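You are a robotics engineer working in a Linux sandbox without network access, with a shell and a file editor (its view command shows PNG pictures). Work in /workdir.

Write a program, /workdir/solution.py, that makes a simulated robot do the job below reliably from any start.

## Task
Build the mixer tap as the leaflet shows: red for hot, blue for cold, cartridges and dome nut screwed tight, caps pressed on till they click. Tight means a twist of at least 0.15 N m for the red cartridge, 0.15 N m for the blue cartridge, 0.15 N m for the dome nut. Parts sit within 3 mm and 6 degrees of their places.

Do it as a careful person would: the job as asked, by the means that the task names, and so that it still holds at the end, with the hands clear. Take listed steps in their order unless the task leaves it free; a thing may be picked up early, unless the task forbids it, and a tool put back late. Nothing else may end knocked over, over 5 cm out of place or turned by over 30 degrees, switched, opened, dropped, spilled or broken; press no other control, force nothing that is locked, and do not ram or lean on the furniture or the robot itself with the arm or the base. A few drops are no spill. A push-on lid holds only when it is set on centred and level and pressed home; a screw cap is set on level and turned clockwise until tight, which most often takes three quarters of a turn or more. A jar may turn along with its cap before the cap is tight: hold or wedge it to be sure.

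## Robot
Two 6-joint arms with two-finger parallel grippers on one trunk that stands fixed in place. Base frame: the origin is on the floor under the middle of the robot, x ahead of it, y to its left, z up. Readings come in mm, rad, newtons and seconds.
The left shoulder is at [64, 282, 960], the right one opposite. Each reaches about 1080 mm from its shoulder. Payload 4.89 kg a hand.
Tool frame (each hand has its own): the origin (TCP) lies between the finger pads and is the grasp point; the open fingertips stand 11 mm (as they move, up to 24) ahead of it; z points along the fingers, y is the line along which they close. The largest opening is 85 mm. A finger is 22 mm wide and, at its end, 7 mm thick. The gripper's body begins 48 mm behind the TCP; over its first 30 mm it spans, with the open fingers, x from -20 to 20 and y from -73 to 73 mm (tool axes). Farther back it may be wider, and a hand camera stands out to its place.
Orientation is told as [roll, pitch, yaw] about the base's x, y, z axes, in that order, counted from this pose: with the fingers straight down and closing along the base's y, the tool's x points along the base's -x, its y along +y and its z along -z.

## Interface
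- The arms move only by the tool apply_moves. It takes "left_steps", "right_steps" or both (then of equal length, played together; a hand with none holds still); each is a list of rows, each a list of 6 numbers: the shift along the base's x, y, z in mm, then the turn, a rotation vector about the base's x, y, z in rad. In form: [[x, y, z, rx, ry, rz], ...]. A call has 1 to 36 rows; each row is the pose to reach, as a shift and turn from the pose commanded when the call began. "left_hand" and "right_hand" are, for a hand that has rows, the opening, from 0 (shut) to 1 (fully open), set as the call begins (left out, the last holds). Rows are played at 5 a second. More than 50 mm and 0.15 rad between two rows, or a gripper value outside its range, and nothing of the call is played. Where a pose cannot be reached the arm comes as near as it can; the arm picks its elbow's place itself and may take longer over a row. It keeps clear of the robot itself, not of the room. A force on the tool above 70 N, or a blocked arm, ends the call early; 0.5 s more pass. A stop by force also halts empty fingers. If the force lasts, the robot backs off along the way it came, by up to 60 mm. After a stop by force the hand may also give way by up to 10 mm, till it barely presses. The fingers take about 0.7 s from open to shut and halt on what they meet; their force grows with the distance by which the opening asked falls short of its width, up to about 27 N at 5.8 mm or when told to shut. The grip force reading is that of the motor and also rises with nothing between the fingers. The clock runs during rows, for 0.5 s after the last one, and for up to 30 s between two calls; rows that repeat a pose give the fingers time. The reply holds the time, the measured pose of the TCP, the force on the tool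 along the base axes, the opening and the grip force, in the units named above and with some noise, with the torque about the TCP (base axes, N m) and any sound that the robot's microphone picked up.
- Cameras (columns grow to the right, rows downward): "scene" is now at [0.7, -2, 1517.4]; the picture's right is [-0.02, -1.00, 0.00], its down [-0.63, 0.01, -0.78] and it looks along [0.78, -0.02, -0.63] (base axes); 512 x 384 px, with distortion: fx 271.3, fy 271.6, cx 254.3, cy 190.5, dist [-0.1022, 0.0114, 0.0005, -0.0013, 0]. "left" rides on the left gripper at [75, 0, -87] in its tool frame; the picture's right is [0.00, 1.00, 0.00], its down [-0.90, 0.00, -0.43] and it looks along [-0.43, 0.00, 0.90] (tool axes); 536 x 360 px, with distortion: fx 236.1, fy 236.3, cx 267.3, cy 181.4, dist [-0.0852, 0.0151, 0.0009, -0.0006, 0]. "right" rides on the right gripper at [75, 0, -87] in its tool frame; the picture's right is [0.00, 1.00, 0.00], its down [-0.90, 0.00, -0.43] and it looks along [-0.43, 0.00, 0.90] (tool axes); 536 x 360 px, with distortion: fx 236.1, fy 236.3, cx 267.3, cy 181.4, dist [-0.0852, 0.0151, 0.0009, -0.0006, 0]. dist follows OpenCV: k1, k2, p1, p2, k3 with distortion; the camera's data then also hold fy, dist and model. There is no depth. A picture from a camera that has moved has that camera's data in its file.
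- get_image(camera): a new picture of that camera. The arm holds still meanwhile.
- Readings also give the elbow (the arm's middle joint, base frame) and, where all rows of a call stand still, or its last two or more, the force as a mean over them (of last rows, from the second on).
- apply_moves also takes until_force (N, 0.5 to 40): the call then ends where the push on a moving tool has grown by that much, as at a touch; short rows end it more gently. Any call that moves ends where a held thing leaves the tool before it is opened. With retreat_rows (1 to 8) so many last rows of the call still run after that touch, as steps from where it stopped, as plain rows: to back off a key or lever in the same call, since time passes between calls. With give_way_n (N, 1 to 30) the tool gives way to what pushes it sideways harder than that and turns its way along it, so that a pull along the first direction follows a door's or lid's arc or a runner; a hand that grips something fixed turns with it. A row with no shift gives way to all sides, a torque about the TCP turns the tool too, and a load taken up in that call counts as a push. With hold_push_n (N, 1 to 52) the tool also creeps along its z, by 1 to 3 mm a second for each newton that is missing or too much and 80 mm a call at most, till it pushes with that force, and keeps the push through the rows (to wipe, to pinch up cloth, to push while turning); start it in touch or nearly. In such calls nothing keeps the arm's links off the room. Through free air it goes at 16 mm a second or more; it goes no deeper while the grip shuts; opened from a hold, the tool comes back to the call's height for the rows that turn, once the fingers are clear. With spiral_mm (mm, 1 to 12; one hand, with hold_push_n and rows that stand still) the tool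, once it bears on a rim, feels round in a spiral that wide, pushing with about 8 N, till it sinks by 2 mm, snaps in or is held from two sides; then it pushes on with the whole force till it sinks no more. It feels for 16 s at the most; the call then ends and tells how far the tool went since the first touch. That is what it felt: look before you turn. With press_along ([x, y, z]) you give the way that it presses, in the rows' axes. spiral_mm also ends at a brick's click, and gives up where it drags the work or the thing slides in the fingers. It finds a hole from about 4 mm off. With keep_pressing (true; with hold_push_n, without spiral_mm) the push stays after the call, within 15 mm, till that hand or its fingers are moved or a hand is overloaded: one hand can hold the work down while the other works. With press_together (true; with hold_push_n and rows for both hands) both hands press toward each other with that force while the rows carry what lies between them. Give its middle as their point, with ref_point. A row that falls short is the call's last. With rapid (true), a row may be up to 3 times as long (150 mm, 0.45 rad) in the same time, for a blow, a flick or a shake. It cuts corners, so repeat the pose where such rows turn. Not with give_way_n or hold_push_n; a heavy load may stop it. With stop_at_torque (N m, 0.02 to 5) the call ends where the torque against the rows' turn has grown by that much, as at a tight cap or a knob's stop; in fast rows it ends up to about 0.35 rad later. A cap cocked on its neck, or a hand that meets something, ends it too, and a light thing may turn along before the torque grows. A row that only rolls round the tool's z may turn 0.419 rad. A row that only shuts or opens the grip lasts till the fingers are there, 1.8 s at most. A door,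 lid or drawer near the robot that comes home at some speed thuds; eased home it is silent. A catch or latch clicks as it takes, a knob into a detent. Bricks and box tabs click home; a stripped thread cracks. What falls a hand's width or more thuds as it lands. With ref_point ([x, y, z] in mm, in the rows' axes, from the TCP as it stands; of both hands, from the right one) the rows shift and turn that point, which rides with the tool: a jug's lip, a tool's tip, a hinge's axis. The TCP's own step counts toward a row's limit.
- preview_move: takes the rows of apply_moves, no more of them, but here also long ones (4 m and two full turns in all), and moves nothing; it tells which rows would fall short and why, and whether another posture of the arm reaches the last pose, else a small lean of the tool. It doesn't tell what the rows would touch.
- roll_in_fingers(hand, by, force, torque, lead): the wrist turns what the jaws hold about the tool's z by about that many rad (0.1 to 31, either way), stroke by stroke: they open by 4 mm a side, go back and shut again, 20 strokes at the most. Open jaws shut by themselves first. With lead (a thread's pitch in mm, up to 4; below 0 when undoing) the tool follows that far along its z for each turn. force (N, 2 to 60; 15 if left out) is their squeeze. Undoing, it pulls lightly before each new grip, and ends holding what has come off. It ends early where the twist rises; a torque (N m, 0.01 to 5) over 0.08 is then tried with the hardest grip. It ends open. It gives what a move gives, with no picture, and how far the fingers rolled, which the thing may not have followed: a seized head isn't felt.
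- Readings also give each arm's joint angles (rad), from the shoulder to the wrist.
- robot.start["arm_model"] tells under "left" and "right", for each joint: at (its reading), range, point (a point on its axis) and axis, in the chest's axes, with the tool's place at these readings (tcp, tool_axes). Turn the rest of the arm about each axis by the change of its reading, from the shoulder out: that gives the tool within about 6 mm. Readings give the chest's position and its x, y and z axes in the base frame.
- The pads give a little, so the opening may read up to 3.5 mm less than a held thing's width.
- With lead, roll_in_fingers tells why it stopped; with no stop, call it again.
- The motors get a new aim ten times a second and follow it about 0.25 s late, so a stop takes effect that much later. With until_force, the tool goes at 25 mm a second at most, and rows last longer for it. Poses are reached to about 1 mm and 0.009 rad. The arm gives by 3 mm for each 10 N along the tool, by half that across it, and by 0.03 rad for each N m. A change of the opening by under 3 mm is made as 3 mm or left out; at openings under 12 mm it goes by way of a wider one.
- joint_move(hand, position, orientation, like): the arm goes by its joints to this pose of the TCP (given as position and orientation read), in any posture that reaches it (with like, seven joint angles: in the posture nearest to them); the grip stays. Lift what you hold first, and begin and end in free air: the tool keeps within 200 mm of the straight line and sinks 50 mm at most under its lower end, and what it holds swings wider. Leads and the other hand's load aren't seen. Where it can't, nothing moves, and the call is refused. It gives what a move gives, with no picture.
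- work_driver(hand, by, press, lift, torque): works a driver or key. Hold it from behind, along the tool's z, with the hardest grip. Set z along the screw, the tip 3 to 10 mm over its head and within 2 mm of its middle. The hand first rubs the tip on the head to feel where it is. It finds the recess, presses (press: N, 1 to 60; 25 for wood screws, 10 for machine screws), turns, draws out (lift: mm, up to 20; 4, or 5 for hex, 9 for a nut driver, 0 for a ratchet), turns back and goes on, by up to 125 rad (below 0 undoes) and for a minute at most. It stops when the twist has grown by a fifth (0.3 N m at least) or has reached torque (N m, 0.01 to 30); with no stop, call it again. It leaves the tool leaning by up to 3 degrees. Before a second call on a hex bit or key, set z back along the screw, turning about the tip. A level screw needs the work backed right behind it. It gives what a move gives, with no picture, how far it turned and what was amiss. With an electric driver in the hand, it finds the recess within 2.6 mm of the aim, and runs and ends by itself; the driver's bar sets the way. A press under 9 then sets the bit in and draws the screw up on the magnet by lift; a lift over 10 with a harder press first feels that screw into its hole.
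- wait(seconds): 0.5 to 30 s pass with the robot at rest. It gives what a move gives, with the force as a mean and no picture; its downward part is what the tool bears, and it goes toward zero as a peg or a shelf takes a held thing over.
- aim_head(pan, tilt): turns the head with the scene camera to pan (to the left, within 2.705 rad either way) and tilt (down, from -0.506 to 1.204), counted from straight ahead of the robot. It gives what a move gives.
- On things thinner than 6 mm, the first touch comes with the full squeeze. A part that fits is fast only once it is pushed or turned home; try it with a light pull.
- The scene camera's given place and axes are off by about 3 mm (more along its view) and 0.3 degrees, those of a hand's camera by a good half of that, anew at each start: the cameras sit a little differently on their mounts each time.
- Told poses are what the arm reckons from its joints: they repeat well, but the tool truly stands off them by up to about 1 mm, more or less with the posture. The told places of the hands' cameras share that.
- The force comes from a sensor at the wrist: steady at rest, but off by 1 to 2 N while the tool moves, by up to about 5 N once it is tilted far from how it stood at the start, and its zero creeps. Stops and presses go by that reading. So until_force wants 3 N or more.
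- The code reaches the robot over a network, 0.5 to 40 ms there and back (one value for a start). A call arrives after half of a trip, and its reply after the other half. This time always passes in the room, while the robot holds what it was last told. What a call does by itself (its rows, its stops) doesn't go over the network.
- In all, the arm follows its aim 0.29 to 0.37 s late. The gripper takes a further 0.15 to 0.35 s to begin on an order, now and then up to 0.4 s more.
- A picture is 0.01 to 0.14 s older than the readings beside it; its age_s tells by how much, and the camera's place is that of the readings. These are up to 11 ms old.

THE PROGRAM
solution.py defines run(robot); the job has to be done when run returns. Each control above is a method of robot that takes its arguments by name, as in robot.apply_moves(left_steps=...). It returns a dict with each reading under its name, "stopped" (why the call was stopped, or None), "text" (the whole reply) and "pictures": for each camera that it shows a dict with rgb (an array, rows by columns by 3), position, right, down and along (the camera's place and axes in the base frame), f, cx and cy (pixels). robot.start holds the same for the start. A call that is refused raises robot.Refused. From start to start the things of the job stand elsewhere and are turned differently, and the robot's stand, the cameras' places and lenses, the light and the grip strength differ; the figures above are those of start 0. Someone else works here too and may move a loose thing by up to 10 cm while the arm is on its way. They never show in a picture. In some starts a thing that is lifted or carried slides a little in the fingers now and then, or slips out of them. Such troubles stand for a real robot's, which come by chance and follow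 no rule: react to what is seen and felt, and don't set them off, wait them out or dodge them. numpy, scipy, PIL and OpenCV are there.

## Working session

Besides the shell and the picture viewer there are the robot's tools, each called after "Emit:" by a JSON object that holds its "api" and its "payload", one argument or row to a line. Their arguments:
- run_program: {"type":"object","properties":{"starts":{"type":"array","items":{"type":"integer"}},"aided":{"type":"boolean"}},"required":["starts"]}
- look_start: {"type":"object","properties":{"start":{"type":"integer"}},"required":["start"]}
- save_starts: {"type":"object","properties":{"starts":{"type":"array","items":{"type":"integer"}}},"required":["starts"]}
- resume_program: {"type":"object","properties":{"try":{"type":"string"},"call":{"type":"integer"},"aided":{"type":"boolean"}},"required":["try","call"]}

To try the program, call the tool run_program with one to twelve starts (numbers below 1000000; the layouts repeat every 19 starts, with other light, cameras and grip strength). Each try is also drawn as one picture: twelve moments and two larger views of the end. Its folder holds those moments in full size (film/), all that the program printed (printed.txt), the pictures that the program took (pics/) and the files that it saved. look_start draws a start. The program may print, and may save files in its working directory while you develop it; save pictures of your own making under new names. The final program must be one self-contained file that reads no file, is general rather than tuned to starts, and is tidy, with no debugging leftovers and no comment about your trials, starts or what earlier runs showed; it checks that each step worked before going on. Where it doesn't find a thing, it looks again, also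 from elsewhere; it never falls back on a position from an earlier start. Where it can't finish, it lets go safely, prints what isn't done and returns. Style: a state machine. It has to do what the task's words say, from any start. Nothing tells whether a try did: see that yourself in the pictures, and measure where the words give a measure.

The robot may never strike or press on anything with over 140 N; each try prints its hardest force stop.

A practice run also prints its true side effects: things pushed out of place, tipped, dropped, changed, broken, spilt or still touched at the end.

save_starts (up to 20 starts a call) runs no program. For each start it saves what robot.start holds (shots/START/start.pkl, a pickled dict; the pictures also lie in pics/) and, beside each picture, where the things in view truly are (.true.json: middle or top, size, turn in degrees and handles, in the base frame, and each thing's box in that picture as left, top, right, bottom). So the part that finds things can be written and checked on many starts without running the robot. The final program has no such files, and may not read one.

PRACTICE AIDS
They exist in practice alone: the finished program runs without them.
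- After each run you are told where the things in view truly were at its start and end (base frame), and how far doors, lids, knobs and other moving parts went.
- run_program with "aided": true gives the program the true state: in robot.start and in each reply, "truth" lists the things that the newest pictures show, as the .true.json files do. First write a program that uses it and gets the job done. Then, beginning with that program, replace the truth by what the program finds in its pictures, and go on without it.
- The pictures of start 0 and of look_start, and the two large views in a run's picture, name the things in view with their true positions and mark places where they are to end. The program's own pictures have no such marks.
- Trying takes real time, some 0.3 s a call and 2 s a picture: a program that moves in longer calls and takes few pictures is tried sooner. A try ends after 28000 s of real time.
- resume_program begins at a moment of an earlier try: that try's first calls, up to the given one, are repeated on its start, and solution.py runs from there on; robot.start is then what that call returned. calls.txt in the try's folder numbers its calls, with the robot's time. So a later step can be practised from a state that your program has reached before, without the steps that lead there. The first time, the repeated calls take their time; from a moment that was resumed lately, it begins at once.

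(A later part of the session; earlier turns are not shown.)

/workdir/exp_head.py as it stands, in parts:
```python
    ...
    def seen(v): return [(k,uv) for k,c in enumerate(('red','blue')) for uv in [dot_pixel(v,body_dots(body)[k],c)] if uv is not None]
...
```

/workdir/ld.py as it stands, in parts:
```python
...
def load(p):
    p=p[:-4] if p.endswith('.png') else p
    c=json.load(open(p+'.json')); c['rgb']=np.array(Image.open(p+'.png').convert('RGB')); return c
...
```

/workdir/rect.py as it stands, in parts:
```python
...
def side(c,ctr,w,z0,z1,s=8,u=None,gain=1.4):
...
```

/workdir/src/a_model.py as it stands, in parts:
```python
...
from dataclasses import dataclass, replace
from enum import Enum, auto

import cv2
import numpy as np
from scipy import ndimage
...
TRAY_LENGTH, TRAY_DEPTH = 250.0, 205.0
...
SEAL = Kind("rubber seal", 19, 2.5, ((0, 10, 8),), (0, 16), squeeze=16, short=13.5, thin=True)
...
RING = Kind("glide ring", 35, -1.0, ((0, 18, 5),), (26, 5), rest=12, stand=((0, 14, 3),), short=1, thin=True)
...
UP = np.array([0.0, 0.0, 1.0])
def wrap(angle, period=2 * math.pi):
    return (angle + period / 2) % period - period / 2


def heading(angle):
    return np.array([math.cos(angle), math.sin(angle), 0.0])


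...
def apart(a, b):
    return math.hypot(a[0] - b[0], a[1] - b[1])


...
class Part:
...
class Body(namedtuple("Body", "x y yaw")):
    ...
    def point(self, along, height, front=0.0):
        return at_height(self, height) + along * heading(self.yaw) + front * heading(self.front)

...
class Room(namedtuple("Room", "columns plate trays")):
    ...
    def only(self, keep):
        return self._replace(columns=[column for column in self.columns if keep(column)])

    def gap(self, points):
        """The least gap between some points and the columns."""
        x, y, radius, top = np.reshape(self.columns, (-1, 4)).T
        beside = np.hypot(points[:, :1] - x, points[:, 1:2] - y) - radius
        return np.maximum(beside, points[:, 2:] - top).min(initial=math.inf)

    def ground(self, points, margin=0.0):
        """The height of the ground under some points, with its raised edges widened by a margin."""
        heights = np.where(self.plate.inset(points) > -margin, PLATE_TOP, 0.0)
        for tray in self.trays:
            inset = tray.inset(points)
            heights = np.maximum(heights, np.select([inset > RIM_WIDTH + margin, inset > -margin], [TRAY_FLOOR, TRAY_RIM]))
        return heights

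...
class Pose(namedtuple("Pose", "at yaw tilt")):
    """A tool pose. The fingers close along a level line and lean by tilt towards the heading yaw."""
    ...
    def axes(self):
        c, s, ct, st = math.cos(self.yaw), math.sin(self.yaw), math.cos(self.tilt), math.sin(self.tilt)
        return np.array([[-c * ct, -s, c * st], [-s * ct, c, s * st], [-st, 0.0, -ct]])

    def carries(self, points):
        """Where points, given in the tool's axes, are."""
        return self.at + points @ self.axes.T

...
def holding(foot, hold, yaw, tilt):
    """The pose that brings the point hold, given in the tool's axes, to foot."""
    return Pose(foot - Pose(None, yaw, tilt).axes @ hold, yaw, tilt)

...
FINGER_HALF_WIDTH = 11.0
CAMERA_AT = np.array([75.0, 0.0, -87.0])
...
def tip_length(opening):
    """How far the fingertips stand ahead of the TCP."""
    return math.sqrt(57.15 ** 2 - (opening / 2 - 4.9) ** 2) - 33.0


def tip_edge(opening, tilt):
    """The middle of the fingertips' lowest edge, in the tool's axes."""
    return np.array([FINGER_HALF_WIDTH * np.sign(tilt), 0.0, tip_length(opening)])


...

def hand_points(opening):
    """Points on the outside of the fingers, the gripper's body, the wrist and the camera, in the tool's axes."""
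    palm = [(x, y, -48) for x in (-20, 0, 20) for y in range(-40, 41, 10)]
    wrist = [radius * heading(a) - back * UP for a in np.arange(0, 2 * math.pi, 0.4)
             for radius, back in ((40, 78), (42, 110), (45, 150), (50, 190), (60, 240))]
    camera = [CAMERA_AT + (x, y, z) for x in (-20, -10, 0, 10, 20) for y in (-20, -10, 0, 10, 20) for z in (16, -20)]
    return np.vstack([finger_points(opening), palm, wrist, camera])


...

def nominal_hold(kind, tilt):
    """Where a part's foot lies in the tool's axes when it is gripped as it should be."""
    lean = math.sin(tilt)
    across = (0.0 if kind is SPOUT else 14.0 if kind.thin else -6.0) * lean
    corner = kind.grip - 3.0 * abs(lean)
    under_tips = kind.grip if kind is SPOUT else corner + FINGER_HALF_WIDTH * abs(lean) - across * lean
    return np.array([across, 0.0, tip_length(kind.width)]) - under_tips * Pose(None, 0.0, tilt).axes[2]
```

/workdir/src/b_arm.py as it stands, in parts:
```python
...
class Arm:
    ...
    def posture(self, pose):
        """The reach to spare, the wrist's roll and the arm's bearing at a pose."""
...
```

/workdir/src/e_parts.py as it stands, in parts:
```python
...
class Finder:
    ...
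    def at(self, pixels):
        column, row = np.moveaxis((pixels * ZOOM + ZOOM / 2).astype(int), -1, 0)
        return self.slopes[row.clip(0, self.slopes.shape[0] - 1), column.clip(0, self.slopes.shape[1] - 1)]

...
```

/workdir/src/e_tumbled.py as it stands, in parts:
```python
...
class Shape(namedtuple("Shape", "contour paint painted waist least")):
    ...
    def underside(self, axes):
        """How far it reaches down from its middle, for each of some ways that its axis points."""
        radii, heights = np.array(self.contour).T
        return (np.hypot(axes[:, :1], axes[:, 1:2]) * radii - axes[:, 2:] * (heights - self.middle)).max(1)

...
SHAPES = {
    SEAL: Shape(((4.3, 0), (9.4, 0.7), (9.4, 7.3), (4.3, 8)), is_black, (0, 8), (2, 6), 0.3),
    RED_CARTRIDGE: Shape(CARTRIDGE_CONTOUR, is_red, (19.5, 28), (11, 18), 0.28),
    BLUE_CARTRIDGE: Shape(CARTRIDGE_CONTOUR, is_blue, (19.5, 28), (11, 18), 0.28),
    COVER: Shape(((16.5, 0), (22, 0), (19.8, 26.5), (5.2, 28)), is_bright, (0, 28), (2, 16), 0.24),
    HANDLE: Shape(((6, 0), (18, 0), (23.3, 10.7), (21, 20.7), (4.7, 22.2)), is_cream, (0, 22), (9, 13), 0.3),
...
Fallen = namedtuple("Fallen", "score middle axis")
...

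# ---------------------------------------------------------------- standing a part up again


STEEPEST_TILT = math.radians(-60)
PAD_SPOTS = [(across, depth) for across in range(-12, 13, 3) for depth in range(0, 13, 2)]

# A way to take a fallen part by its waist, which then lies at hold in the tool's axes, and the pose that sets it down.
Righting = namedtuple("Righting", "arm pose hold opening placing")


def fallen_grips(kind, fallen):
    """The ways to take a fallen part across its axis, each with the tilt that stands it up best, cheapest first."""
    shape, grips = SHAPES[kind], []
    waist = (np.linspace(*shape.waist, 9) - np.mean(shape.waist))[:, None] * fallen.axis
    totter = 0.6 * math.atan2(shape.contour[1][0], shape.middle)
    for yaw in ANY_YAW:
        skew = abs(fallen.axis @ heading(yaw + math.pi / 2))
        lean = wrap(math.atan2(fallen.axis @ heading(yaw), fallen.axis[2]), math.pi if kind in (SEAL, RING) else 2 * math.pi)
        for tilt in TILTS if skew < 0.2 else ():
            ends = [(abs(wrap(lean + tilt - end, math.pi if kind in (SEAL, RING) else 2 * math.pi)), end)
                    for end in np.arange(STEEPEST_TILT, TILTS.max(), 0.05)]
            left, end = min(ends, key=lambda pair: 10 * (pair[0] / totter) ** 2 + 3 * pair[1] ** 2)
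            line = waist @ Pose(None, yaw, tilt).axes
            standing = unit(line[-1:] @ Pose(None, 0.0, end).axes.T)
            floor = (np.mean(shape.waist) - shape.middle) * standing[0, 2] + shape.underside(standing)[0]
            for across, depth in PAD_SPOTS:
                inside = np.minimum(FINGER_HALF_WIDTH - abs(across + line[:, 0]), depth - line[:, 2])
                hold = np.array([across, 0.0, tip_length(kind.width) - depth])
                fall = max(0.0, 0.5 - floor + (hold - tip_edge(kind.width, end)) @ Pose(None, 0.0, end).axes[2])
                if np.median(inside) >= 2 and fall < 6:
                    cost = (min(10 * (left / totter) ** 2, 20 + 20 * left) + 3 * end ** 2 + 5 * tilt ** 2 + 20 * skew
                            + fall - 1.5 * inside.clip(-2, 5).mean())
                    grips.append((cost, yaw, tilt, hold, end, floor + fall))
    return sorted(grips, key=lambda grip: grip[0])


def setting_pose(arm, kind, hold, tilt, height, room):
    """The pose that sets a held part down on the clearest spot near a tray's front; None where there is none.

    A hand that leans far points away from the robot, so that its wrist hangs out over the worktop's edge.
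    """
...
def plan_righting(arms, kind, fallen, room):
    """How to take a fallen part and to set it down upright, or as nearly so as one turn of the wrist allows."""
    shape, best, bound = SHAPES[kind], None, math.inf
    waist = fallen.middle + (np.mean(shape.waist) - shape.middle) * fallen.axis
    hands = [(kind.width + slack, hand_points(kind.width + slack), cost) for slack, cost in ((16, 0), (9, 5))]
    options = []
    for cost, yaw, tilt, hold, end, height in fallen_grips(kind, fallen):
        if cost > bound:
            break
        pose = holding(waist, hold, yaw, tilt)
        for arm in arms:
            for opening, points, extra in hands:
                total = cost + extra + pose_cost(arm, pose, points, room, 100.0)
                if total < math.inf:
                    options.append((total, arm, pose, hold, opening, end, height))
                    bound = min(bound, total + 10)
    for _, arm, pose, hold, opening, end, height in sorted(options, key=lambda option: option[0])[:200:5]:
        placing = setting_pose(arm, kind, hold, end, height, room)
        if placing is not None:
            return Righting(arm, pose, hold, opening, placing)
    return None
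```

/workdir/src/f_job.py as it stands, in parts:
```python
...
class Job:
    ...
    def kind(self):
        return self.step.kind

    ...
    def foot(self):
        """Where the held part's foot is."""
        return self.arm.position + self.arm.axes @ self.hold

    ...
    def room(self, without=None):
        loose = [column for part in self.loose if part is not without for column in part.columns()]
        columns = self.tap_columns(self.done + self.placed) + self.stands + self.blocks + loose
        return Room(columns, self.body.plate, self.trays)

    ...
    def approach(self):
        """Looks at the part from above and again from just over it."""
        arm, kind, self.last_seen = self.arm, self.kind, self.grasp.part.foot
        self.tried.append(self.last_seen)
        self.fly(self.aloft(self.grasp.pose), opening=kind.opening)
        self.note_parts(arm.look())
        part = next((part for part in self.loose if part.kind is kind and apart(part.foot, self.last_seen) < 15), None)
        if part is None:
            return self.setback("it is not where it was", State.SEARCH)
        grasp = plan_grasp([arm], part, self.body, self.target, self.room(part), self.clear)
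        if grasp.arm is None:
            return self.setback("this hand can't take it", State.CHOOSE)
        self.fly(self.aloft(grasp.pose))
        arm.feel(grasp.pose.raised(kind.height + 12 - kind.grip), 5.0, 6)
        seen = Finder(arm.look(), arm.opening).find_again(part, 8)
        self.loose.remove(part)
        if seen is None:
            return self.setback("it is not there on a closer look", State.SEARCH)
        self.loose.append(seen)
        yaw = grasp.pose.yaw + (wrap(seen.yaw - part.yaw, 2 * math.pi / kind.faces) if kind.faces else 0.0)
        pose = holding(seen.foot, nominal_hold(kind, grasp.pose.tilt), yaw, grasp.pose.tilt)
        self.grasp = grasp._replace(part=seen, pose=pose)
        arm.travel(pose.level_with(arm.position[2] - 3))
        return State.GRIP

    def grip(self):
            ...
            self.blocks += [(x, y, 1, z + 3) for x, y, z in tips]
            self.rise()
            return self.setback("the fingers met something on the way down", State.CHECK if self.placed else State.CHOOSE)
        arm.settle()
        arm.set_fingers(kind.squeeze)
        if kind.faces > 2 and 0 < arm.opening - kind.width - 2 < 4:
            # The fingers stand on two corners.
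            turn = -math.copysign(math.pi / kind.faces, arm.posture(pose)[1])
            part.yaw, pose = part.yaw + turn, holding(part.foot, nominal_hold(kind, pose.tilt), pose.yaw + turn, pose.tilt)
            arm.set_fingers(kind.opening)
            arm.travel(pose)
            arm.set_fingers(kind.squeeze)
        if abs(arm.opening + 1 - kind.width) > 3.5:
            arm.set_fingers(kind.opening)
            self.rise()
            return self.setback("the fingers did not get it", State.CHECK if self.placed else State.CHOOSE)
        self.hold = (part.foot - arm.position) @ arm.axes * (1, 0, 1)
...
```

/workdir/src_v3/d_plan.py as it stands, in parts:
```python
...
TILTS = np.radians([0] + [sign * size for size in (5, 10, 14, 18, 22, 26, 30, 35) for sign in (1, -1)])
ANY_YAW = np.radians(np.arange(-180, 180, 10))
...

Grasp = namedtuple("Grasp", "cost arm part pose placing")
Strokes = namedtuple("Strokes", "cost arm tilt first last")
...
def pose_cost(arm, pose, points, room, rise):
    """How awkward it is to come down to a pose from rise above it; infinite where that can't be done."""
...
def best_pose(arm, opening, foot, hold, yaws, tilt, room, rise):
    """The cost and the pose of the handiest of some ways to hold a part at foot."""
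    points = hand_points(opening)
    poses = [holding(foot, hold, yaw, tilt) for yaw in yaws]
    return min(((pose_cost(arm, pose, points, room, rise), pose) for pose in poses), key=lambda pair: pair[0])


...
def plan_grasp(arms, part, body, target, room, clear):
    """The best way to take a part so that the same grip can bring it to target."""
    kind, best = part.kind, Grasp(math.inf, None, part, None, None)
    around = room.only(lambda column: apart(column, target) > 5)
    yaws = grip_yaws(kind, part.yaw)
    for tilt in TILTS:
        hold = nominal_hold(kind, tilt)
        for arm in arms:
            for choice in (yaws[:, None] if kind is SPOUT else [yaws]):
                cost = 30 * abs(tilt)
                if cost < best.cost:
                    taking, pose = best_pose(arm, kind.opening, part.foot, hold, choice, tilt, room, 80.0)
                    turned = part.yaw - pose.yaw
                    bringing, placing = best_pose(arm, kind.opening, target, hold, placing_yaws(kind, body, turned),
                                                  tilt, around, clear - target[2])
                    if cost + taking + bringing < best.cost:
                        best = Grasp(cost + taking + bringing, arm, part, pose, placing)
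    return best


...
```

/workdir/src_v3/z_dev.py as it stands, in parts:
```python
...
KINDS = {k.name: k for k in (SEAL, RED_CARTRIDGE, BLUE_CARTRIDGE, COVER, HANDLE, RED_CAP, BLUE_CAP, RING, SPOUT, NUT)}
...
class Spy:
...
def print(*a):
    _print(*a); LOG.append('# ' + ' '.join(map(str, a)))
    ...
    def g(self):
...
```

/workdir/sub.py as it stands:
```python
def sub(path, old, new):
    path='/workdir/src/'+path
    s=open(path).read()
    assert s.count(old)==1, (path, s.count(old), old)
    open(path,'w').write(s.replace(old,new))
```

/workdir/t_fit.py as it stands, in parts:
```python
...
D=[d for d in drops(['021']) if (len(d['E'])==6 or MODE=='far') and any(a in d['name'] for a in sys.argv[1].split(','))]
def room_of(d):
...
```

View /workdir/pics/t.png

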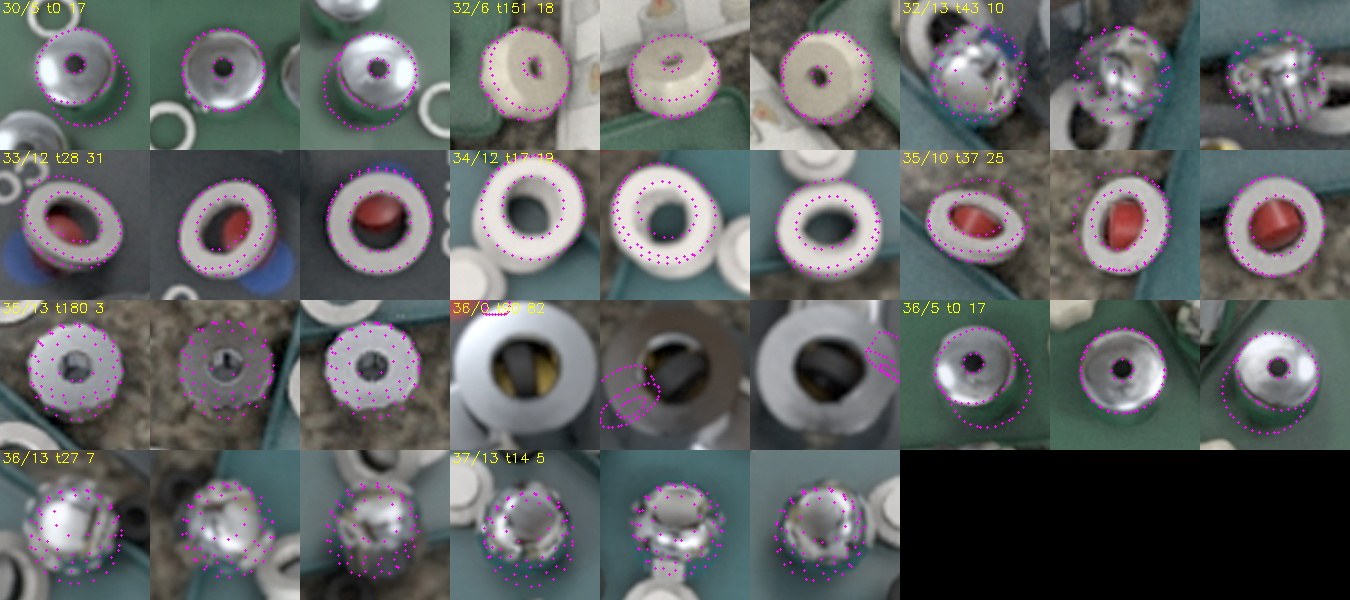

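```bash
cd /workdir; python - <<'E'
from sub import sub
# --- holds above the ground
sub('a_model.py','''def nominal_hold(kind, tilt):
    """Where a part's foot lies in the tool's axes when it is gripped as it should be."""''','''def nominal_hold(kind, tilt, raised=math.inf):
    """Where a part's foot, raised so far above the ground, lies in the tool's axes when it is gripped as it should be."""''')
sub('a_model.py','corner = kind.grip - 3.0 * abs(lean)','corner = max(kind.grip - 3.0 * abs(lean), 0.7 - raised)')
sub('d_plan.py','Grasp = namedtuple("Grasp", "cost arm part pose placing")','''# A way to take a part, whose foot then lies at hold in the tool's axes, and the pose that sets it down.
Grasp = namedtuple("Grasp", "cost arm part hold opening pose placing", defaults=(None,) * 6)''')
sub('d_plan.py','kind, best = part.kind, Grasp(math.inf, None, part, None, None)','kind, best = part.kind, Grasp(math.inf, None, part)')
sub('d_plan.py','''        hold = nominal_hold(kind, tilt)
        for arm in arms:
            for choice''','''        hold = nominal_hold(kind, tilt, part.foot[2] - room.ground(part.foot[None])[0])
        for arm in arms:
            for choice''')
sub('d_plan.py','Grasp(cost + taking + bringing, arm, part, pose, placing)','Grasp(cost + taking + bringing, arm, part, hold, kind.opening, pose, placing)')
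sub('f_job.py','pose = holding(seen.foot, nominal_hold(kind, grasp.pose.tilt), yaw, grasp.pose.tilt)','pose = holding(seen.foot, grasp.hold, yaw, grasp.pose.tilt)')
sub('f_job.py','holding(part.foot, nominal_hold(kind, pose.tilt), pose.yaw + turn, pose.tilt)','holding(part.foot, self.grasp.hold, pose.yaw + turn, pose.tilt)')

open('src/d_plan.py','a').write('''

def close_lookouts(arm, point, room):
    """Poses all round a point from which the hand's camera sees it, each as near and as slanting as there is room for."""
    bearing, points = arm.posture(Pose(point, 0.0, 0.0))[2], hand_points(0)
    taller = room.only(lambda column: column[3] > point[2] and apart(column, point) > column[2])
    for yaw in bearing + np.linspace(-2.5, 2.5, 6):
        for slant, distance in ((0.7, 175), (0.7, 220), (0.5, 190), (0.25, 200), (0.5, 260), (0.25, 270)):
            sight = distance * (math.cos(slant) * UP - math.sin(slant) * heading(yaw))
            pose = holding(point + sight, CAMERA_AT, yaw, slant - 0.25)
            if (room.gap(pose.carries(points)) > 15 and pose_cost(arm, pose, points, room, 170 - pose.at[2]) < math.inf
                    and taller.gap(point + np.linspace(0.15, 1, 40)[:, None] * sight) > 6):
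                yield pose
                break
''')

s=open('src/e_tumbled.py').read()
s=s.replace('''
# A way to take a fallen part by its waist, which then lies at hold in the tool's axes, and the pose that sets it down.
Righting = namedtuple("Righting", "arm pose hold opening placing")
''','')
s=s.replace('''    for _, arm, pose, hold, opening, end, height in sorted(options, key=lambda option: option[0])[:200:5]:
        placing = setting_pose(arm, kind, hold, end, height, room)
        if placing is not None:
            return Righting(arm, pose, hold, opening, placing)
    return None''','''    for cost, arm, pose, hold, opening, end, height in sorted(options, key=lambda option: option[0])[:200:5]:
        placing = setting_pose(arm, kind, hold, end, height, room)
        if placing is not None:
            return Grasp(cost, arm, Part(kind, waist), hold, opening, pose, placing)
    return Grasp(math.inf)''')
s=s.replace('shape, best, bound = SHAPES[kind], None, math.inf','shape, bound = SHAPES[kind], math.inf')
open('src/e_tumbled.py','w').write(s)
E
cat > t_right.py <<'E'
import sys; sys.argv=['x',sys.argv[1],'near']+sys.argv[2:]
exec(open('/workdir/t_fit.py').read().split('t=time.time()')[0])
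FITS={(f[0],f[1]):f for f in pickle.load(open('fits_near.pkl','rb')) if f}
class R: start={s+k:v for s in('left','right') for k,v in (('_position',[500,0,1100]),('_orientation',[0,0,0]))}
arms=[Arm(R,'left'),Arm(R,'right')]
def plan(i):
    d=D[i]; k=KINDS[d['name']]; f=FITS[d['run'],d['step']]; room=room_of(d); t=time.time()
    fallen=Fallen(1,f[2],f[3]); g=plan_righting(arms,k,fallen,room); t=time.time()-t
    n=[len(list(close_lookouts(a,f[2],room))) for a in arms]
    s=f"{k.name[:8]:8} {d['run'][-2:]}/{d['step']:2} at {f[2].round()} lean {math.degrees(math.acos(f[3][2])):3.0f} views {n} {t:.1f}s "
    if g.arm is None: return s+'NONE'
    ax=g.placing.axes@g.pose.axes.T@f[3]
    return s+f"{g.arm.side[0]} cost {g.cost:.0f} yaw {g.pose.yaw:.1f} tilt {math.degrees(g.pose.tilt):.0f}>{math.degrees(g.placing.tilt):.0f} hold {g.hold.round()[::2]} o{g.opening-k.width:.0f} left {math.degrees(math.acos(ax[2].clip(-1,1))):.0f} to {g.placing.carries(g.hold).round()}"
with Pool(2) as P: print('\n'.join(sorted(P.map(plan,range(len(D))))))
E
export OMP_NUM_THREADS=1 OPENBLAS_NUM_THREADS=1; python t_right.py "cover,nut,ring,seal,cap,cartr,tap h"
```

```text
blue car 30/ 3 at [607.  39.  25.] lean 104 views [6, 6] 0.3s r cost 3 yaw 1.0 tilt 35>-60 hold [ 0. 14.] o16 left 9 to [689. 212.  20.]
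blue car 31/ 3 at [682. -27.  24.] lean  97 views [6, 6] 0.2s r cost -1 yaw 0.2 tilt 35>-60 hold [ 0. 16.] o16 left 3 to [ 676. -300.   19.]
blue car 32/ 3 at [774. -44.  23.] lean 102 views [6, 6] 0.2s r cost 1 yaw 0.3 tilt 35>-60 hold [ 0. 14.] o16 left 8 to [ 726. -372.   20.]
blue car 34/ 3 at [675.  48.  16.] lean  81 views [6, 6] 0.5s r cost -2 yaw 1.6 tilt 18>-60 hold [ 0. 14.] o16 left 4 to [ 671. -215.   19.]
blue car 36/ 3 at [716. -97.  23.] lean 103 views [6, 6] 0.3s r cost 1 yaw 0.3 tilt 35>-60 hold [ 0. 16.] o16 left 8 to [733. 119.  20.]
blue car 37/ 3 at [804.  47.  36.] lean   1 views [6, 4] 10.2s l cost -7 yaw -0.2 tilt 0>0 hold [-3. 14.] o16 left 1 to [789. 272.  19.]
blue han 30/ 9 at [ 629. -202.   15.] lean 103 views [6, 6] 0.3s r cost 16 yaw 0.0 tilt -35>35 hold [ 3. 22.] o16 left 34 to [689. 287.  14.]
blue han 31/ 9 at [ 727. -224.   11.] lean   2 views [2, 6] 6.4s r cost 1 yaw -1.4 tilt -18>-17 hold [-6. 22.] o16 left 3 to [690. 250.  10.]
blue han 32/ 9 at [ 794. -196.   24.] lean   3 views [2, 6] 5.8s r cost 2 yaw -0.5 tilt 0>3 hold [ 6. 22.] o16 left 0 to [ 726. -327.   10.]
blue han 33/ 9 at [767. -80.  10.] lean  91 views [5, 6] 1.3s NONE
blue han 35/ 9 at [ 749. -317.   10.] lean   2 views [0, 6] 7.3s r cost -5 yaw 0.0 tilt 0>-3 hold [-6. 18.] o16 left 1 to [731. 108.  11.]
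blue han 36/ 9 at [ 719. -321.   12.] lean  11 views [1, 6] 6.3s r cost -0 yaw 0.9 tilt 10>0 hold [ 0. 18.] o16 left 1 to [ 690. -336.   11.]
chrome c 30/ 5 at [665. 205.  19.] lean  17 views [6, 5] 5.0s r cost 5 yaw 0.3 tilt 0>-11 hold [ 3. 18.] o16 left 11 to [689. 212.  17.]
chrome c 32/ 4 at [789. 196.  26.] lean  91 views [6, 2] 0.3s l cost 6 yaw -0.2 tilt -22>35 hold [-3. 10.] o16 left 34 to [744. 138.  24.]
chrome c 34/ 4 at [711.  93.  21.] lean  21 views [6, 6] 5.9s r cost -5 yaw 1.6 tilt 10>-8 hold [-3. 14.] o16 left 2 to [695. 142.  14.]
chrome c 35/ 4 at [785.  80.  25.] lean 154 views [6, 4] 0.6s r cost 34 yaw 1.4 tilt 35>-60 hold [ 0. 14.] o16 left 59 to [747. 107.  28.]
chrome c 36/ 4 at [717.   3.  24.] lean 124 views [6, 6] 0.4s l cost 12 yaw -2.8 tilt 26>-60 hold [ 0. 16.] o16 left 38 to [702.  59.  25.]
chrome c 36/ 5 at [722.  59.  17.] lean  17 views [6, 6] 5.0s l cost 1 yaw -0.7 tilt 5>-11 hold [-6. 18.] o16 left 4 to [700. 224.  15.]
chrome c 37/ 5 at [803.  16.  30.] lean   8 views [6, 6] 8.1s l cost 8 yaw 1.0 tilt -35>-23 hold [-6. 16.] o9 left 4 to [740. 152.  14.]
dome nut 32/13 at [ 820. -143.   28.] lean  10 views [2, 6] 6.2s r cost 2 yaw 0.3 tilt 0>3 hold [-6. 17.] o16 left 9 to [ 742. -312.   12.]
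dome nut 33/13 at [ 809. -145.   20.] lean  22 views [2, 6] 1.6s r cost 2 yaw 0.2 tilt 14>32 hold [ 3. 19.] o16 left 9 to [ 740. -315.   12.]
dome nut 35/13 at [ 793. -217.   23.] lean   3 views [2, 6] 7.1s r cost -4 yaw -1.2 tilt 0>3 hold [ 6. 17.] o16 left 2 to [ 737. -451.   11.]
dome nut 36/13 at [ 759. -265.   19.] lean   7 views [2, 6] 6.7s r cost -2 yaw 1.0 tilt -10>-6 hold [ 6. 19.] o16 left 6 to [ 690. -471.   11.]
dome nut 37/13 at [ 811. -195.   14.] lean   5 views [2, 6] 6.2s r cost -3 yaw -0.2 tilt 10>6 hold [ 0. 19.] o16 left 1 to [ 748. -368.   10.]
glide ri 30/10 at [ 692. -161.    2.] lean   2 views [6, 6] 7.6s r cost -4 yaw 0.9 tilt 0>0 hold [ 6. 19.] o16 left 2 to [ 627. -269.    9.]
glide ri 31/10 at [ 751. -104.   39.] lean 170 views [4, 6] 6.5s r cost 0 yaw 1.2 tilt 10>0 hold [ 6. 19.] o16 left 178 to [ 676. -420.    9.]
glide ri 31/12 at [ 742. -113.   48.] lean  13 views [5, 6] 4.8s l cost 2 yaw -1.6 tilt 5>-6 hold [-6. 19.] o16 left 3 to [722. 250.   9.]
glide ri 32/10 at [ 815. -140.   11.] lean 146 views [2, 6] 1.3s NONE
glide ri 33/10 at [826.  -0.  42.] lean  24 views [4, 5] 1.7s r cost -0 yaw 1.6 tilt 5>-14 hold [-6. 19.] o16 left 5 to [ 740. -315.   10.]
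glide ri 33/12 at [779. -25.  26.] lean 149 views [6, 6] 1.5s l cost 3 yaw -1.2 tilt 0>-26 hold [-6. 19.] o16 left 171 to [790. 337.  10.]
glide ri 34/10 at [ 730. -189.   12.] lean 159 views [2, 6] 2.8s r cost -1 yaw -1.6 tilt -5>12 hold [ 6. 21.] o16 left 176 to [711. 172.   8.]
glide ri 34/12 at [ 732. -191.   23.] lean 161 views [2, 6] 3.8s r cost -1 yaw -1.2 tilt -18>0 hold [ 3. 19.] o16 left 175 to [679. 157.   9.]
glide ri 35/10 at [ 778. -224.   16.] lean  25 views [2, 6] 2.8s r cost -3 yaw -0.7 tilt -5>-23 hold [-6. 19.] o16 left 7 to [731. 108.  10.]
glide ri 35/12 at [ 796. -255.   14.] lean 178 views [1, 6] 4.6s r cost 1 yaw -1.4 tilt 0>0 hold [-3. 19.] o16 left 178 to [ 723. -360.    9.]
glide ri 36/10 at [ 751. -292.   18.] lean 149 views [1, 6] 1.6s r cost 1 yaw 0.5 tilt 26>35 hold [ 3. 17.] o16 left 158 to [716. 209.  14.]
glide ri 37/10 at [ 797. -137.   12.] lean 149 views [2, 6] 1.4s NONE
glide ri 37/12 at [754. -89.  14.] lean   2 views [6, 6] 7.9s l cost -4 yaw -0.3 tilt 0>0 hold [ 3. 19.] o16 left 2 to [740. 152.   9.]
red cart 30/ 2 at [697.  75.  73.] lean   2 views [6, 6] 16.0s l cost -5 yaw 0.0 tilt 0>-3 hold [ 3. 18.] o16 left 1 to [689. 272.  19.]
red cart 31/ 2 at [764. 179.  17.] lean  99 views [6, 2] 0.2s l cost 9 yaw -1.6 tilt 35>-60 hold [ 3. 14.] o16 left 8 to [ 676. -300.   22.]
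red cart 32/ 2 at [843.  84.  29.] lean  30 views [6, 2] 2.0s l cost -6 yaw -1.6 tilt -10>20 hold [ 0. 14.] o16 left 1 to [777. 258.  19.]
red cart 34/ 2 at [801. 200.  16.] lean  98 views [6, 2] 0.3s l cost 3 yaw -2.1 tilt 35>-60 hold [ 3. 18.] o16 left 3 to [ 671. -215.   20.]
red cart 35/ 2 at [827. 117.  50.] lean   3 views [6, 2] 9.8s l cost -5 yaw -0.2 tilt 0>0 hold [ 3. 18.] o16 left 3 to [785. 226.  19.]
red cart 36/ 2 at [786.  -1.  24.] lean  40 views [6, 6] 2.7s r cost -5 yaw 1.4 tilt 10>-28 hold [ 0. 14.] o16 left 3 to [ 690. -336.   19.]
red cart 37/ 2 at [848. 108.  24.] lean  29 views [6, 2] 2.0s l cost -5 yaw -1.6 tilt 10>-20 hold [ 0. 14.] o16 left 2 to [789. 272.  19.]
red hand 34/ 8 at [ 761. -155.   10.] lean  88 views [2, 6] 0.6s r cost 17 yaw 2.3 tilt -26>35 hold [-6. 20.] o16 left 28 to [679. 157.  17.]
red hand 35/ 8 at [ 781. -227.   10.] lean  93 views [2, 6] 0.6s l cost 12 yaw -1.4 tilt 35>-51 hold [ 0. 22.] o16 left 10 to [731. 108.  14.]
red hand 36/ 8 at [ 713. -235.    7.] lean 177 views [2, 6] 8.1s r cost 55 yaw 1.6 tilt 35>-60 hold [ 0. 22.] o16 left 85 to [732. 194.  15.]
red hand 37/ 8 at [ 783. -131.    7.] lean 179 views [2, 6] 6.6s r cost 54 yaw 1.6 tilt 35>-60 hold [ 0. 22.] o16 left 84 to [740. 152.  15.]
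rubber s 30/ 0 at [ 645. -116.   16.] lean 171 views [6, 6] 9.5s r cost -5 yaw 0.7 tilt 10>0 hold [ 6. 20.] o16 left 179 to [ 627. -224.    9.]
rubber s 31/ 0 at [712. -80.  16.] lean   6 views [6, 6] 7.7s r cost -5 yaw 0.2 tilt 5>0 hold [-6. 20.] o16 left 2 to [ 676. -240.    9.]
rubber s 32/ 0 at [ 764. -107.   16.] lean  11 views [4, 6] 7.9s r cost -3 yaw 1.6 tilt 10>0 hold [ 6. 20.] o16 left 3 to [ 726. -192.    9.]
rubber s 32/ 1 at [ 750. -176.    8.] lean 174 views [2, 6] 6.7s r cost 3 yaw -1.4 tilt -22>-14 hold [-9. 22.] o16 left 176 to [ 726. -252.    8.]
rubber s 34/ 0 at [ 767. -124.   11.] lean  94 views [1, 6] 0.8s r cost 4 yaw -1.6 tilt -35>35 hold [ 6. 22.] o16 left 163 to [ 671. -215.   10.]
rubber s 34/ 1 at [ 647. -121.    3.] lean   7 views [6, 6] 8.5s l cost -2 yaw -1.6 tilt -5>3 hold [ 6. 22.] o16 left 1 to [727. 202.   8.]
rubber s 35/ 1 at [ 787. -154.   20.] lean  90 views [2, 6] 0.6s NONE
rubber s 36/ 0 at [772. -47.  70.] lean  98 views [6, 6] 0.8s r cost 1 yaw 1.0 tilt 18>-54 hold [-6. 20.] o16 left 170 to [ 674. -291.   11.]
rubber s 36/ 1 at [ 772. -248.    9.] lean  58 views [1, 6] 0.9s r cost 16 yaw -1.4 tilt -30>-60 hold [-9. 22.] o16 left 29 to [733. 179.  11.]
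rubber s 37/ 1 at [ 781. -167.    9.] lean 175 views [2, 6] 5.6s r cost 4 yaw 1.6 tilt 5>6 hold [-6. 20.] o16 left 176 to [ 734. -233.   10.]
tap hand 30/ 7 at [722. 156.  37.] lean   8 views [6, 4] 13.6s l cost -4 yaw 1.2 tilt 0>6 hold [ 3. 15.] o16 left 2 to [689. 302.  16.]
tap hand 31/ 6 at [706. 130.  15.] lean 178 views [6, 6] 8.5s l cost 48 yaw -0.5 tilt 35>-60 hold [ 3. 15.] o16 left 85 to [738. 250.  27.]
tap hand 31/ 7 at [ 820. -116.   11.] lean 179 views [2, 6] 8.2s r cost 52 yaw 0.0 tilt 22>-60 hold [ 6. 15.] o16 left 99 to [738. 250.  27.]
tap hand 32/ 6 at [889. 136.  17.] lean  18 views [5, 1] 2.5s l cost -6 yaw 0.2 tilt 5>20 hold [ 3. 15.] o16 left 3 to [777. 288.  16.]
tap hand 34/ 7 at [760.  97.  18.] lean  29 views [6, 5] 3.3s l cost 3 yaw -1.0 tilt -10>14 hold [ 6. 15.] o16 left 12 to [743. 157.  18.]
tap hand 35/ 6 at [833.  62.  22.] lean 157 views [6, 2] 2.7s l cost 58 yaw -1.2 tilt 14>-60 hold [ 6. 19.] o16 left 84 to [787. 255.  27.]
tap hand 36/ 6 at [790. 166.  20.] lean 168 views [6, 2] 2.9s r cost 43 yaw 0.5 tilt 35>-60 hold [3. 9.] o16 left 74 to [732. 209.  26.]
tap hand 36/ 7 at [660. -92.  16.] lean  20 views [6, 6] 6.4s r cost -7 yaw 0.3 tilt 10>-8 hold [ 3. 13.] o16 left 1 to [684. 208.  15.]
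tap hand 37/ 7 at [805.  53.  36.] lean  90 views [6, 3] 1.0s NONE
```

```bash
cd /workdir; python - <<'E'
from sub import sub
s=open('src/e_tumbled.py').read()
head=s.split('# ---------------------------------------------------------------- standing a part up again')[0]
open('src/e_tumbled.py','w').write(head+'''# ---------------------------------------------------------------- standing a part up again


STEEPEST_TILT = math.radians(-60)
PAD_SPOTS = [(across, depth) for across in range(-9, 10, 3) for depth in range(0, 13, 2)]
# Ways to come round a fallen part: the slack, by how much the fingertips may come to rest on something, and the cost.
SQUEEZES = ((16, 0.0, 0), (9, 0.0, 5), (7, 2.5, 15))

# A grip on a fallen part: its middle lies at hold. With the tilt end it can be let go at this height over the ground.
Righting = namedtuple("Righting", "cost width pose hold end height")


def rightings(kind, fallen):
    """The grips across a fallen part's axis, each with the tilt that stands it up best, and those that only move it."""
    shape, period = SHAPES[kind], math.pi if kind in (SEAL, RING) else 2 * math.pi
    totter = 0.6 * math.atan2(shape.contour[1][0], shape.middle)
    for yaw in ANY_YAW:
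        skew = abs(fallen.axis @ heading(yaw + math.pi / 2))
        lean = math.atan2(fallen.axis @ heading(yaw), fallen.axis[2])
        for tilt in TILTS:
            if skew < 0.2:
                ends = np.arange(STEEPEST_TILT, TILTS.max(), 0.05)
                left = abs(wrap(lean + tilt - ends, period))
                costs = np.minimum(10 * (left / totter) ** 2, 20 + 20 * left) + 3 * ends ** 2 + 20 * skew
                cost, end, width, waist = costs.min(), ends[costs.argmin()], kind.width, shape.waist
            elif skew > 0.97 and kind.height < 30:
                cost, end, width, waist = 90, 0.0, kind.height, (shape.middle,) * 2
            else:
                break
            axis, down = fallen.axis @ Pose(None, yaw, tilt).axes, -Pose(None, 0.0, end).axes[2]
            line = (np.linspace(*waist, 9) - shape.middle)[:, None] * axis
            height = shape.underside((Pose(None, 0.0, end).axes @ axis)[None])[0]
            for across, depth in PAD_SPOTS:
                hold = np.array([across, 0.0, tip_length(width) - depth]) - line[4]
                inside = np.minimum(FINGER_HALF_WIDTH - abs(hold[0] + line[:, 0]), tip_length(width) - hold[2] - line[:, 2])
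                fall = max(0.0, 0.5 - height + (tip_edge(width, end) - hold) @ down)
                if inside[4] >= 2 and fall < 6:
                    yield Righting(cost + 5 * tilt ** 2 + fall - 1.5 * inside.clip(-2, 5).mean(), width,
                                   holding(fallen.middle, hold, yaw, tilt), hold, end, height + fall)


def setting_pose(arm, kind, righting, room):
    """The pose that sets a fallen part down on a clear spot in a tray; None where there is none.

    A hand that leans far points away from the robot, so that its wrist hangs out over the worktop's edge.
    """
    spots = [(tray.at + along * heading(tray.yaw) + across * heading(tray.yaw + math.pi / 2), TRAY_DEPTH / 2 - across)
             for tray in room.trays for along in range(-90, 91, 15) for across in range(65, -16, -16)]
    spots = [(spot, min(room.gap(spot[None]) - kind.width / 2, edge / 2, 30)) for spot, edge in spots]
    yaws = ANY_YAW[np.cos(ANY_YAW) < -0.8] if righting.end < TILTS.min() else ANY_YAW[::3]
    for spot, gap in sorted(spots, key=lambda pair: apart(pair[0], righting.pose.at) / 30 - pair[1]):
        if gap > 10:
            cost, pose = best_pose(arm, kind.opening, spot + righting.height * UP, righting.hold, yaws, righting.end, room, 170.0)
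            if cost < math.inf:
                return pose
    return None


def plan_righting(arms, kind, fallen, room):
    """How to take a fallen part and set it down upright, or as nearly so as one turn of the wrist allows."""
    ways = sorted(((righting.cost + cost, righting, slack, rest) for righting in rightings(kind, fallen)
                   for slack, rest, cost in SQUEEZES), key=lambda way: way[0])
    options = ((cost + pose_cost(arm, righting.pose, hand_points(righting.width + slack) - rest * UP, room, 100.0),
                arm, righting, slack) for cost, righting, slack, rest in ways for arm in arms)
    options = islice((option for option in options if option[0] < math.inf), 150)
    for cost, arm, righting, slack in sorted(options, key=lambda option: option[0])[::5]:
        placing = setting_pose(arm, kind, righting, room)
        if placing is not None:
            part = Part(replace(kind, width=righting.width, slack=slack), fallen.middle)
            return Grasp(cost, arm, part, righting.hold, righting.pose, placing)
    return Grasp(math.inf)
''')
sub('d_plan.py','"cost arm part hold opening pose placing", defaults=(None,) * 6','"cost arm part hold pose placing", defaults=(None,) * 5')
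sub('d_plan.py','hold, kind.opening, pose, placing)','hold, pose, placing)')
sub('a_model.py','from enum import Enum, auto\n','from enum import Enum, auto\nfrom functools import cache\nfrom itertools import islice\n')
sub('a_model.py','def hand_points(opening):','@cache\ndef hand_points(opening):')
E
python --version; sed -i 's/g.opening-k.width/g.part.kind.slack/; s/ o{/ w{g.part.kind.width} o{/' t_right.py
export OMP_NUM_THREADS=1 OPENBLAS_NUM_THREADS=1; python t_right.py "cover,nut,ring,seal,cap,cartr,tap h" | cut -c1-8,9-14,36-200
```

```text
Python 3.13.15
blue car 30/ 3lean 104 views [6, 6] 0.1s r cost 3 yaw 1.0 tilt 35>-60 hold [ 9. 10.] w26 o16 left 9 to [689. 212.  29.]
blue car 31/ 3lean  97 views [6, 6] 0.2s r cost -1 yaw 0.2 tilt 35>-60 hold [ 8. 11.] w26 o16 left 3 to [ 676. -300.   28.]
blue car 32/ 3lean 102 views [6, 6] 0.1s r cost 1 yaw 0.3 tilt 35>-60 hold [ 8. 10.] w26 o16 left 8 to [ 742. -237.   29.]
blue car 34/ 3lean  81 views [6, 6] 0.2s r cost -2 yaw 1.6 tilt 18>-60 hold [8. 9.] w26 o16 left 4 to [727. 202.  28.]
blue car 36/ 3lean 103 views [6, 6] 0.2s r cost 1 yaw 0.3 tilt 35>-60 hold [ 9. 12.] w26 o16 left 8 to [733. 119.  29.]
blue car 37/ 3lean   1 views [6, 4] 0.7s l cost -7 yaw -0.2 tilt 0>0 hold [-3.  4.] w26 o16 left 1 to [788. 212.  28.]
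blue han 30/ 9.] lean 103 views [6, 6] 0.5s r cost 16 yaw 0.0 tilt -35>35 hold [ 2. 22.] w19 o16 left 34 to [ 627. -269.   15.]
blue han 31/ 9.] lean   2 views [2, 6] 7.8s r cost 2 yaw -1.4 tilt -22>-20 hold [-9. 21.] w19 o16 left 4 to [ 692. -360.   11.]
blue han 32/ 9.] lean   3 views [2, 6] 1.2s r cost 2 yaw -0.5 tilt 5>6 hold [ 6. 21.] w19 o16 left 2 to [ 742. -237.   11.]
blue han 33/ 9lean  91 views [5, 6] 4.2s r cost 59 yaw -2.1 tilt -35>-60 hold [-2. 23.] w19 o7 left 66 to [ 740. -255.   15.]
blue han 35/ 9.] lean   2 views [0, 6] 0.6s r cost -5 yaw 0.0 tilt 0>-3 hold [-6. 17.] w19 o16 left 1 to [ 740. -316.   12.]
blue han 36/ 9.] lean  11 views [1, 6] 0.5s r cost -0 yaw 0.9 tilt 10>0 hold [ 0. 17.] w19 o16 left 1 to [ 690. -336.   12.]
chrome c 30/ 5lean  17 views [6, 5] 3.7s r cost 5 yaw 0.3 tilt 0>-11 hold [ 4. 13.] w44 o16 left 11 to [689. 212.  22.]
chrome c 32/ 4lean  91 views [6, 2] 0.2s l cost 6 yaw -0.2 tilt -22>35 hold [-8.  8.] w44 o16 left 34 to [744. 153.  28.]
chrome c 34/ 4lean  21 views [6, 6] 0.3s r cost -5 yaw 1.6 tilt 10>-8 hold [-2.  9.] w44 o16 left 2 to [695. 142.  19.]
chrome c 35/ 4lean 154 views [6, 4] 0.3s r cost 34 yaw 1.4 tilt 35>-60 hold [ 4. 16.] w44 o16 left 59 to [747. 107.  30.]
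chrome c 36/ 4lean 124 views [6, 6] 0.1s l cost 12 yaw -2.8 tilt 26>-60 hold [ 5. 16.] w44 o16 left 38 to [702.  59.  29.]
chrome c 36/ 5lean  17 views [6, 6] 1.4s l cost 1 yaw -0.7 tilt 5>-11 hold [-5. 13.] w44 o16 left 4 to [702.  74.  20.]
chrome c 37/ 5lean   8 views [6, 6] 10.4s l cost 8 yaw 1.0 tilt -35>-23 hold [-4. 11.] w44 o9 left 4 to [756. 152.  19.]
dome nut 32/13.] lean  10 views [2, 6] 1.2s r cost 2 yaw 0.3 tilt 0>3 hold [-6. 12.] w33 o16 left 9 to [ 742. -312.   17.]
dome nut 33/13.] lean  22 views [2, 6] 0.7s r cost 2 yaw 0.2 tilt 14>32 hold [-0. 14.] w33 o16 left 9 to [ 756. -270.   18.]
dome nut 35/13.] lean   3 views [2, 6] 0.6s r cost -4 yaw -1.2 tilt 0>3 hold [ 6. 11.] w33 o16 left 2 to [ 754. -406.   16.]
dome nut 36/13.] lean   7 views [2, 6] 1.6s r cost -2 yaw 1.0 tilt -10>-6 hold [ 7. 14.] w33 o16 left 6 to [ 706. -426.   17.]
dome nut 37/13.] lean   5 views [2, 6] 0.8s r cost -3 yaw -0.2 tilt 10>6 hold [-1. 13.] w33 o16 left 1 to [ 749. -323.   15.]
glide ri 30/10.] lean   2 views [6, 6] 0.6s r cost -4 yaw 0.9 tilt 0>0 hold [ 6. 19.] w35 o16 left 2 to [ 627. -269.    9.]
glide ri 31/10.] lean 170 views [4, 6] 0.5s r cost 0 yaw 1.2 tilt 10>0 hold [ 6. 19.] w35 o16 left 178 to [ 676. -300.    9.]
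glide ri 31/12.] lean  13 views [5, 6] 0.6s l cost 2 yaw -1.6 tilt 5>-6 hold [-6. 19.] w35 o16 left 3 to [738. 250.   9.]
glide ri 32/10.] lean 146 views [2, 6] 1.8s r cost 16 yaw 1.4 tilt 0>-28 hold [-9. 21.] w35 o7 left 173 to [ 742. -237.    9.]
glide ri 33/10lean  24 views [4, 5] 0.2s r cost -0 yaw 1.6 tilt 5>-14 hold [-6. 19.] w35 o16 left 5 to [ 724. -210.   10.]
glide ri 33/12lean 149 views [6, 6] 0.8s l cost 3 yaw -1.2 tilt 0>-26 hold [-6. 19.] w35 o16 left 171 to [790. 337.  10.]
glide ri 34/10.] lean 159 views [2, 6] 0.5s r cost -1 yaw -1.6 tilt -5>12 hold [ 6. 21.] w35 o16 left 176 to [727. 157.   8.]
glide ri 34/12.] lean 161 views [2, 6] 0.3s r cost -1 yaw -1.2 tilt -18>0 hold [ 3. 19.] w35 o16 left 175 to [ 685. -335.    9.]
glide ri 35/10.] lean  25 views [2, 6] 0.2s r cost -3 yaw -0.7 tilt -5>-23 hold [-6. 19.] w35 o16 left 7 to [ 725. -270.   10.]
glide ri 35/12.] lean 178 views [1, 6] 0.9s r cost 1 yaw -1.4 tilt 0>0 hold [-3. 19.] w35 o16 left 178 to [ 723. -360.    9.]
glide ri 36/10.] lean 149 views [1, 6] 0.5s r cost 1 yaw 0.5 tilt 26>35 hold [ 3. 17.] w35 o16 left 158 to [ 674. -291.   14.]
glide ri 37/10.] lean 149 views [2, 6] 1.9s r cost 21 yaw -1.0 tilt -22>6 hold [-9. 21.] w35 o7 left 172 to [ 719. -188.    9.]
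glide ri 37/12lean   2 views [6, 6] 0.5s l cost -4 yaw -0.3 tilt 0>0 hold [ 3. 19.] w35 o16 left 2 to [756. 152.   9.]
red cart 30/ 2lean   2 views [6, 6] 0.8s l cost -4 yaw 0.0 tilt 0>-3 hold [3. 6.] w26 o16 left 1 to [689. 212.  28.]
red cart 31/ 2lean  99 views [6, 2] 0.2s l cost 9 yaw -1.6 tilt 35>-60 hold [11. 10.] w26 o16 left 8 to [722. 160.  31.]
red cart 32/ 2lean  30 views [6, 2] 0.2s l cost -6 yaw -1.6 tilt -10>20 hold [-3.  5.] w26 o16 left 1 to [776. 198.  28.]
red cart 34/ 2lean  98 views [6, 2] 0.2s l cost 3 yaw -2.1 tilt 35>-60 hold [11. 13.] w26 o16 left 3 to [711. 202.  29.]
red cart 35/ 2lean   3 views [6, 2] 0.8s l cost -4 yaw 1.0 tilt 0>-3 hold [3. 6.] w26 o16 left 0 to [782. 166.  28.]
red cart 36/ 2lean  40 views [6, 6] 0.2s r cost -5 yaw 1.4 tilt 10>-28 hold [5. 6.] w26 o16 left 3 to [733. 119.  28.]
red cart 37/ 2lean  29 views [6, 2] 0.2s l cost -5 yaw -1.6 tilt 10>-20 hold [3. 5.] w26 o16 left 2 to [788. 212.  28.]
red hand 34/ 8.] lean  88 views [2, 6] 1.2s r cost 17 yaw 2.3 tilt -26>35 hold [-7. 20.] w19 o16 left 28 to [ 686. -260.   18.]
red hand 35/ 8.] lean  93 views [2, 6] 1.0s l cost 12 yaw -1.4 tilt 35>-51 hold [ 1. 21.] w19 o16 left 10 to [ 740. -316.   15.]
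red hand 36/ 8.] lean 177 views [2, 6] 12.1s r cost 55 yaw 1.4 tilt 35>-60 hold [ 1. 23.] w19 o16 left 86 to [ 690. -336.   15.]
red hand 37/ 8.] lean 179 views [2, 6] 9.2s r cost 55 yaw 1.4 tilt 35>-60 hold [ 1. 23.] w19 o16 left 84 to [ 734. -233.   15.]
rubber s 30/ 0.] lean 171 views [6, 6] 0.6s r cost -5 yaw 0.7 tilt 10>0 hold [ 6. 20.] w19 o16 left 179 to [ 611. -224.    9.]
rubber s 31/ 0lean   6 views [6, 6] 0.5s r cost -5 yaw 0.2 tilt 5>0 hold [-6. 20.] w19 o16 left 2 to [ 676. -240.    9.]
rubber s 32/ 0.] lean  11 views [4, 6] 0.5s r cost -3 yaw 1.6 tilt 10>0 hold [ 6. 20.] w19 o16 left 3 to [ 726. -192.    9.]
rubber s 32/ 1.] lean 174 views [2, 6] 6.8s r cost 3 yaw -1.4 tilt -22>-14 hold [-9. 22.] w19 o16 left 176 to [ 742. -237.    8.]
rubber s 34/ 0.] lean  94 views [1, 6] 1.2s r cost 4 yaw -1.6 tilt -35>35 hold [ 6. 22.] w19 o16 left 163 to [727. 202.  10.]
rubber s 34/ 1.] lean   7 views [6, 6] 4.3s l cost -2 yaw -1.6 tilt -5>3 hold [ 6. 22.] w19 o16 left 1 to [727. 202.   8.]
rubber s 35/ 1.] lean  90 views [2, 6] 2.9s NONE
rubber s 36/ 0lean  98 views [6, 6] 0.2s r cost 1 yaw 1.0 tilt 18>-54 hold [-6. 20.] w19 o16 left 170 to [732. 194.  11.]
rubber s 36/ 1.] lean  58 views [1, 6] 1.3s r cost 16 yaw -1.4 tilt -30>-60 hold [-9. 22.] w19 o16 left 29 to [ 690. -336.   11.]
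rubber s 37/ 1.] lean 175 views [2, 6] 7.7s r cost 4 yaw 1.6 tilt 5>6 hold [-6. 20.] w19 o16 left 176 to [ 734. -233.   10.]
tap hand 30/ 7lean   8 views [6, 4] 0.6s l cost -4 yaw 1.2 tilt 0>6 hold [ 3. 15.] w46 o16 left 2 to [689. 302.  16.]
tap hand 31/ 6lean 178 views [6, 6] 0.7s l cost 48 yaw -0.5 tilt 35>-60 hold [ 0. 15.] w46 o16 left 85 to [738. 250.  27.]
tap hand 31/ 7.] lean 179 views [2, 6] 1.5s r cost 52 yaw 0.0 tilt 22>-60 hold [ 6. 15.] w46 o16 left 99 to [738. 250.  27.]
tap hand 32/ 6lean  18 views [5, 1] 0.4s l cost -6 yaw 0.2 tilt 5>20 hold [ 3. 15.] w46 o16 left 3 to [777. 288.  16.]
tap hand 34/ 7lean  29 views [6, 5] 1.5s l cost 3 yaw -1.0 tilt -10>14 hold [ 6. 15.] w46 o16 left 12 to [743. 157.  18.]
tap hand 35/ 6lean 157 views [6, 2] 4.3s l cost 58 yaw -1.2 tilt 14>-60 hold [ 6. 19.] w46 o16 left 84 to [787. 255.  27.]
tap hand 36/ 6lean 168 views [6, 2] 0.5s r cost 43 yaw 0.5 tilt 35>-60 hold [3. 9.] w46 o16 left 74 to [732. 209.  26.]
tap hand 36/ 7lean  20 views [6, 6] 0.3s r cost -7 yaw 0.3 tilt 10>-8 hold [ 3. 13.] w46 o16 left 1 to [684. 208.  15.]
tap hand 37/ 7lean  90 views [6, 3] 3.6s NONE
```

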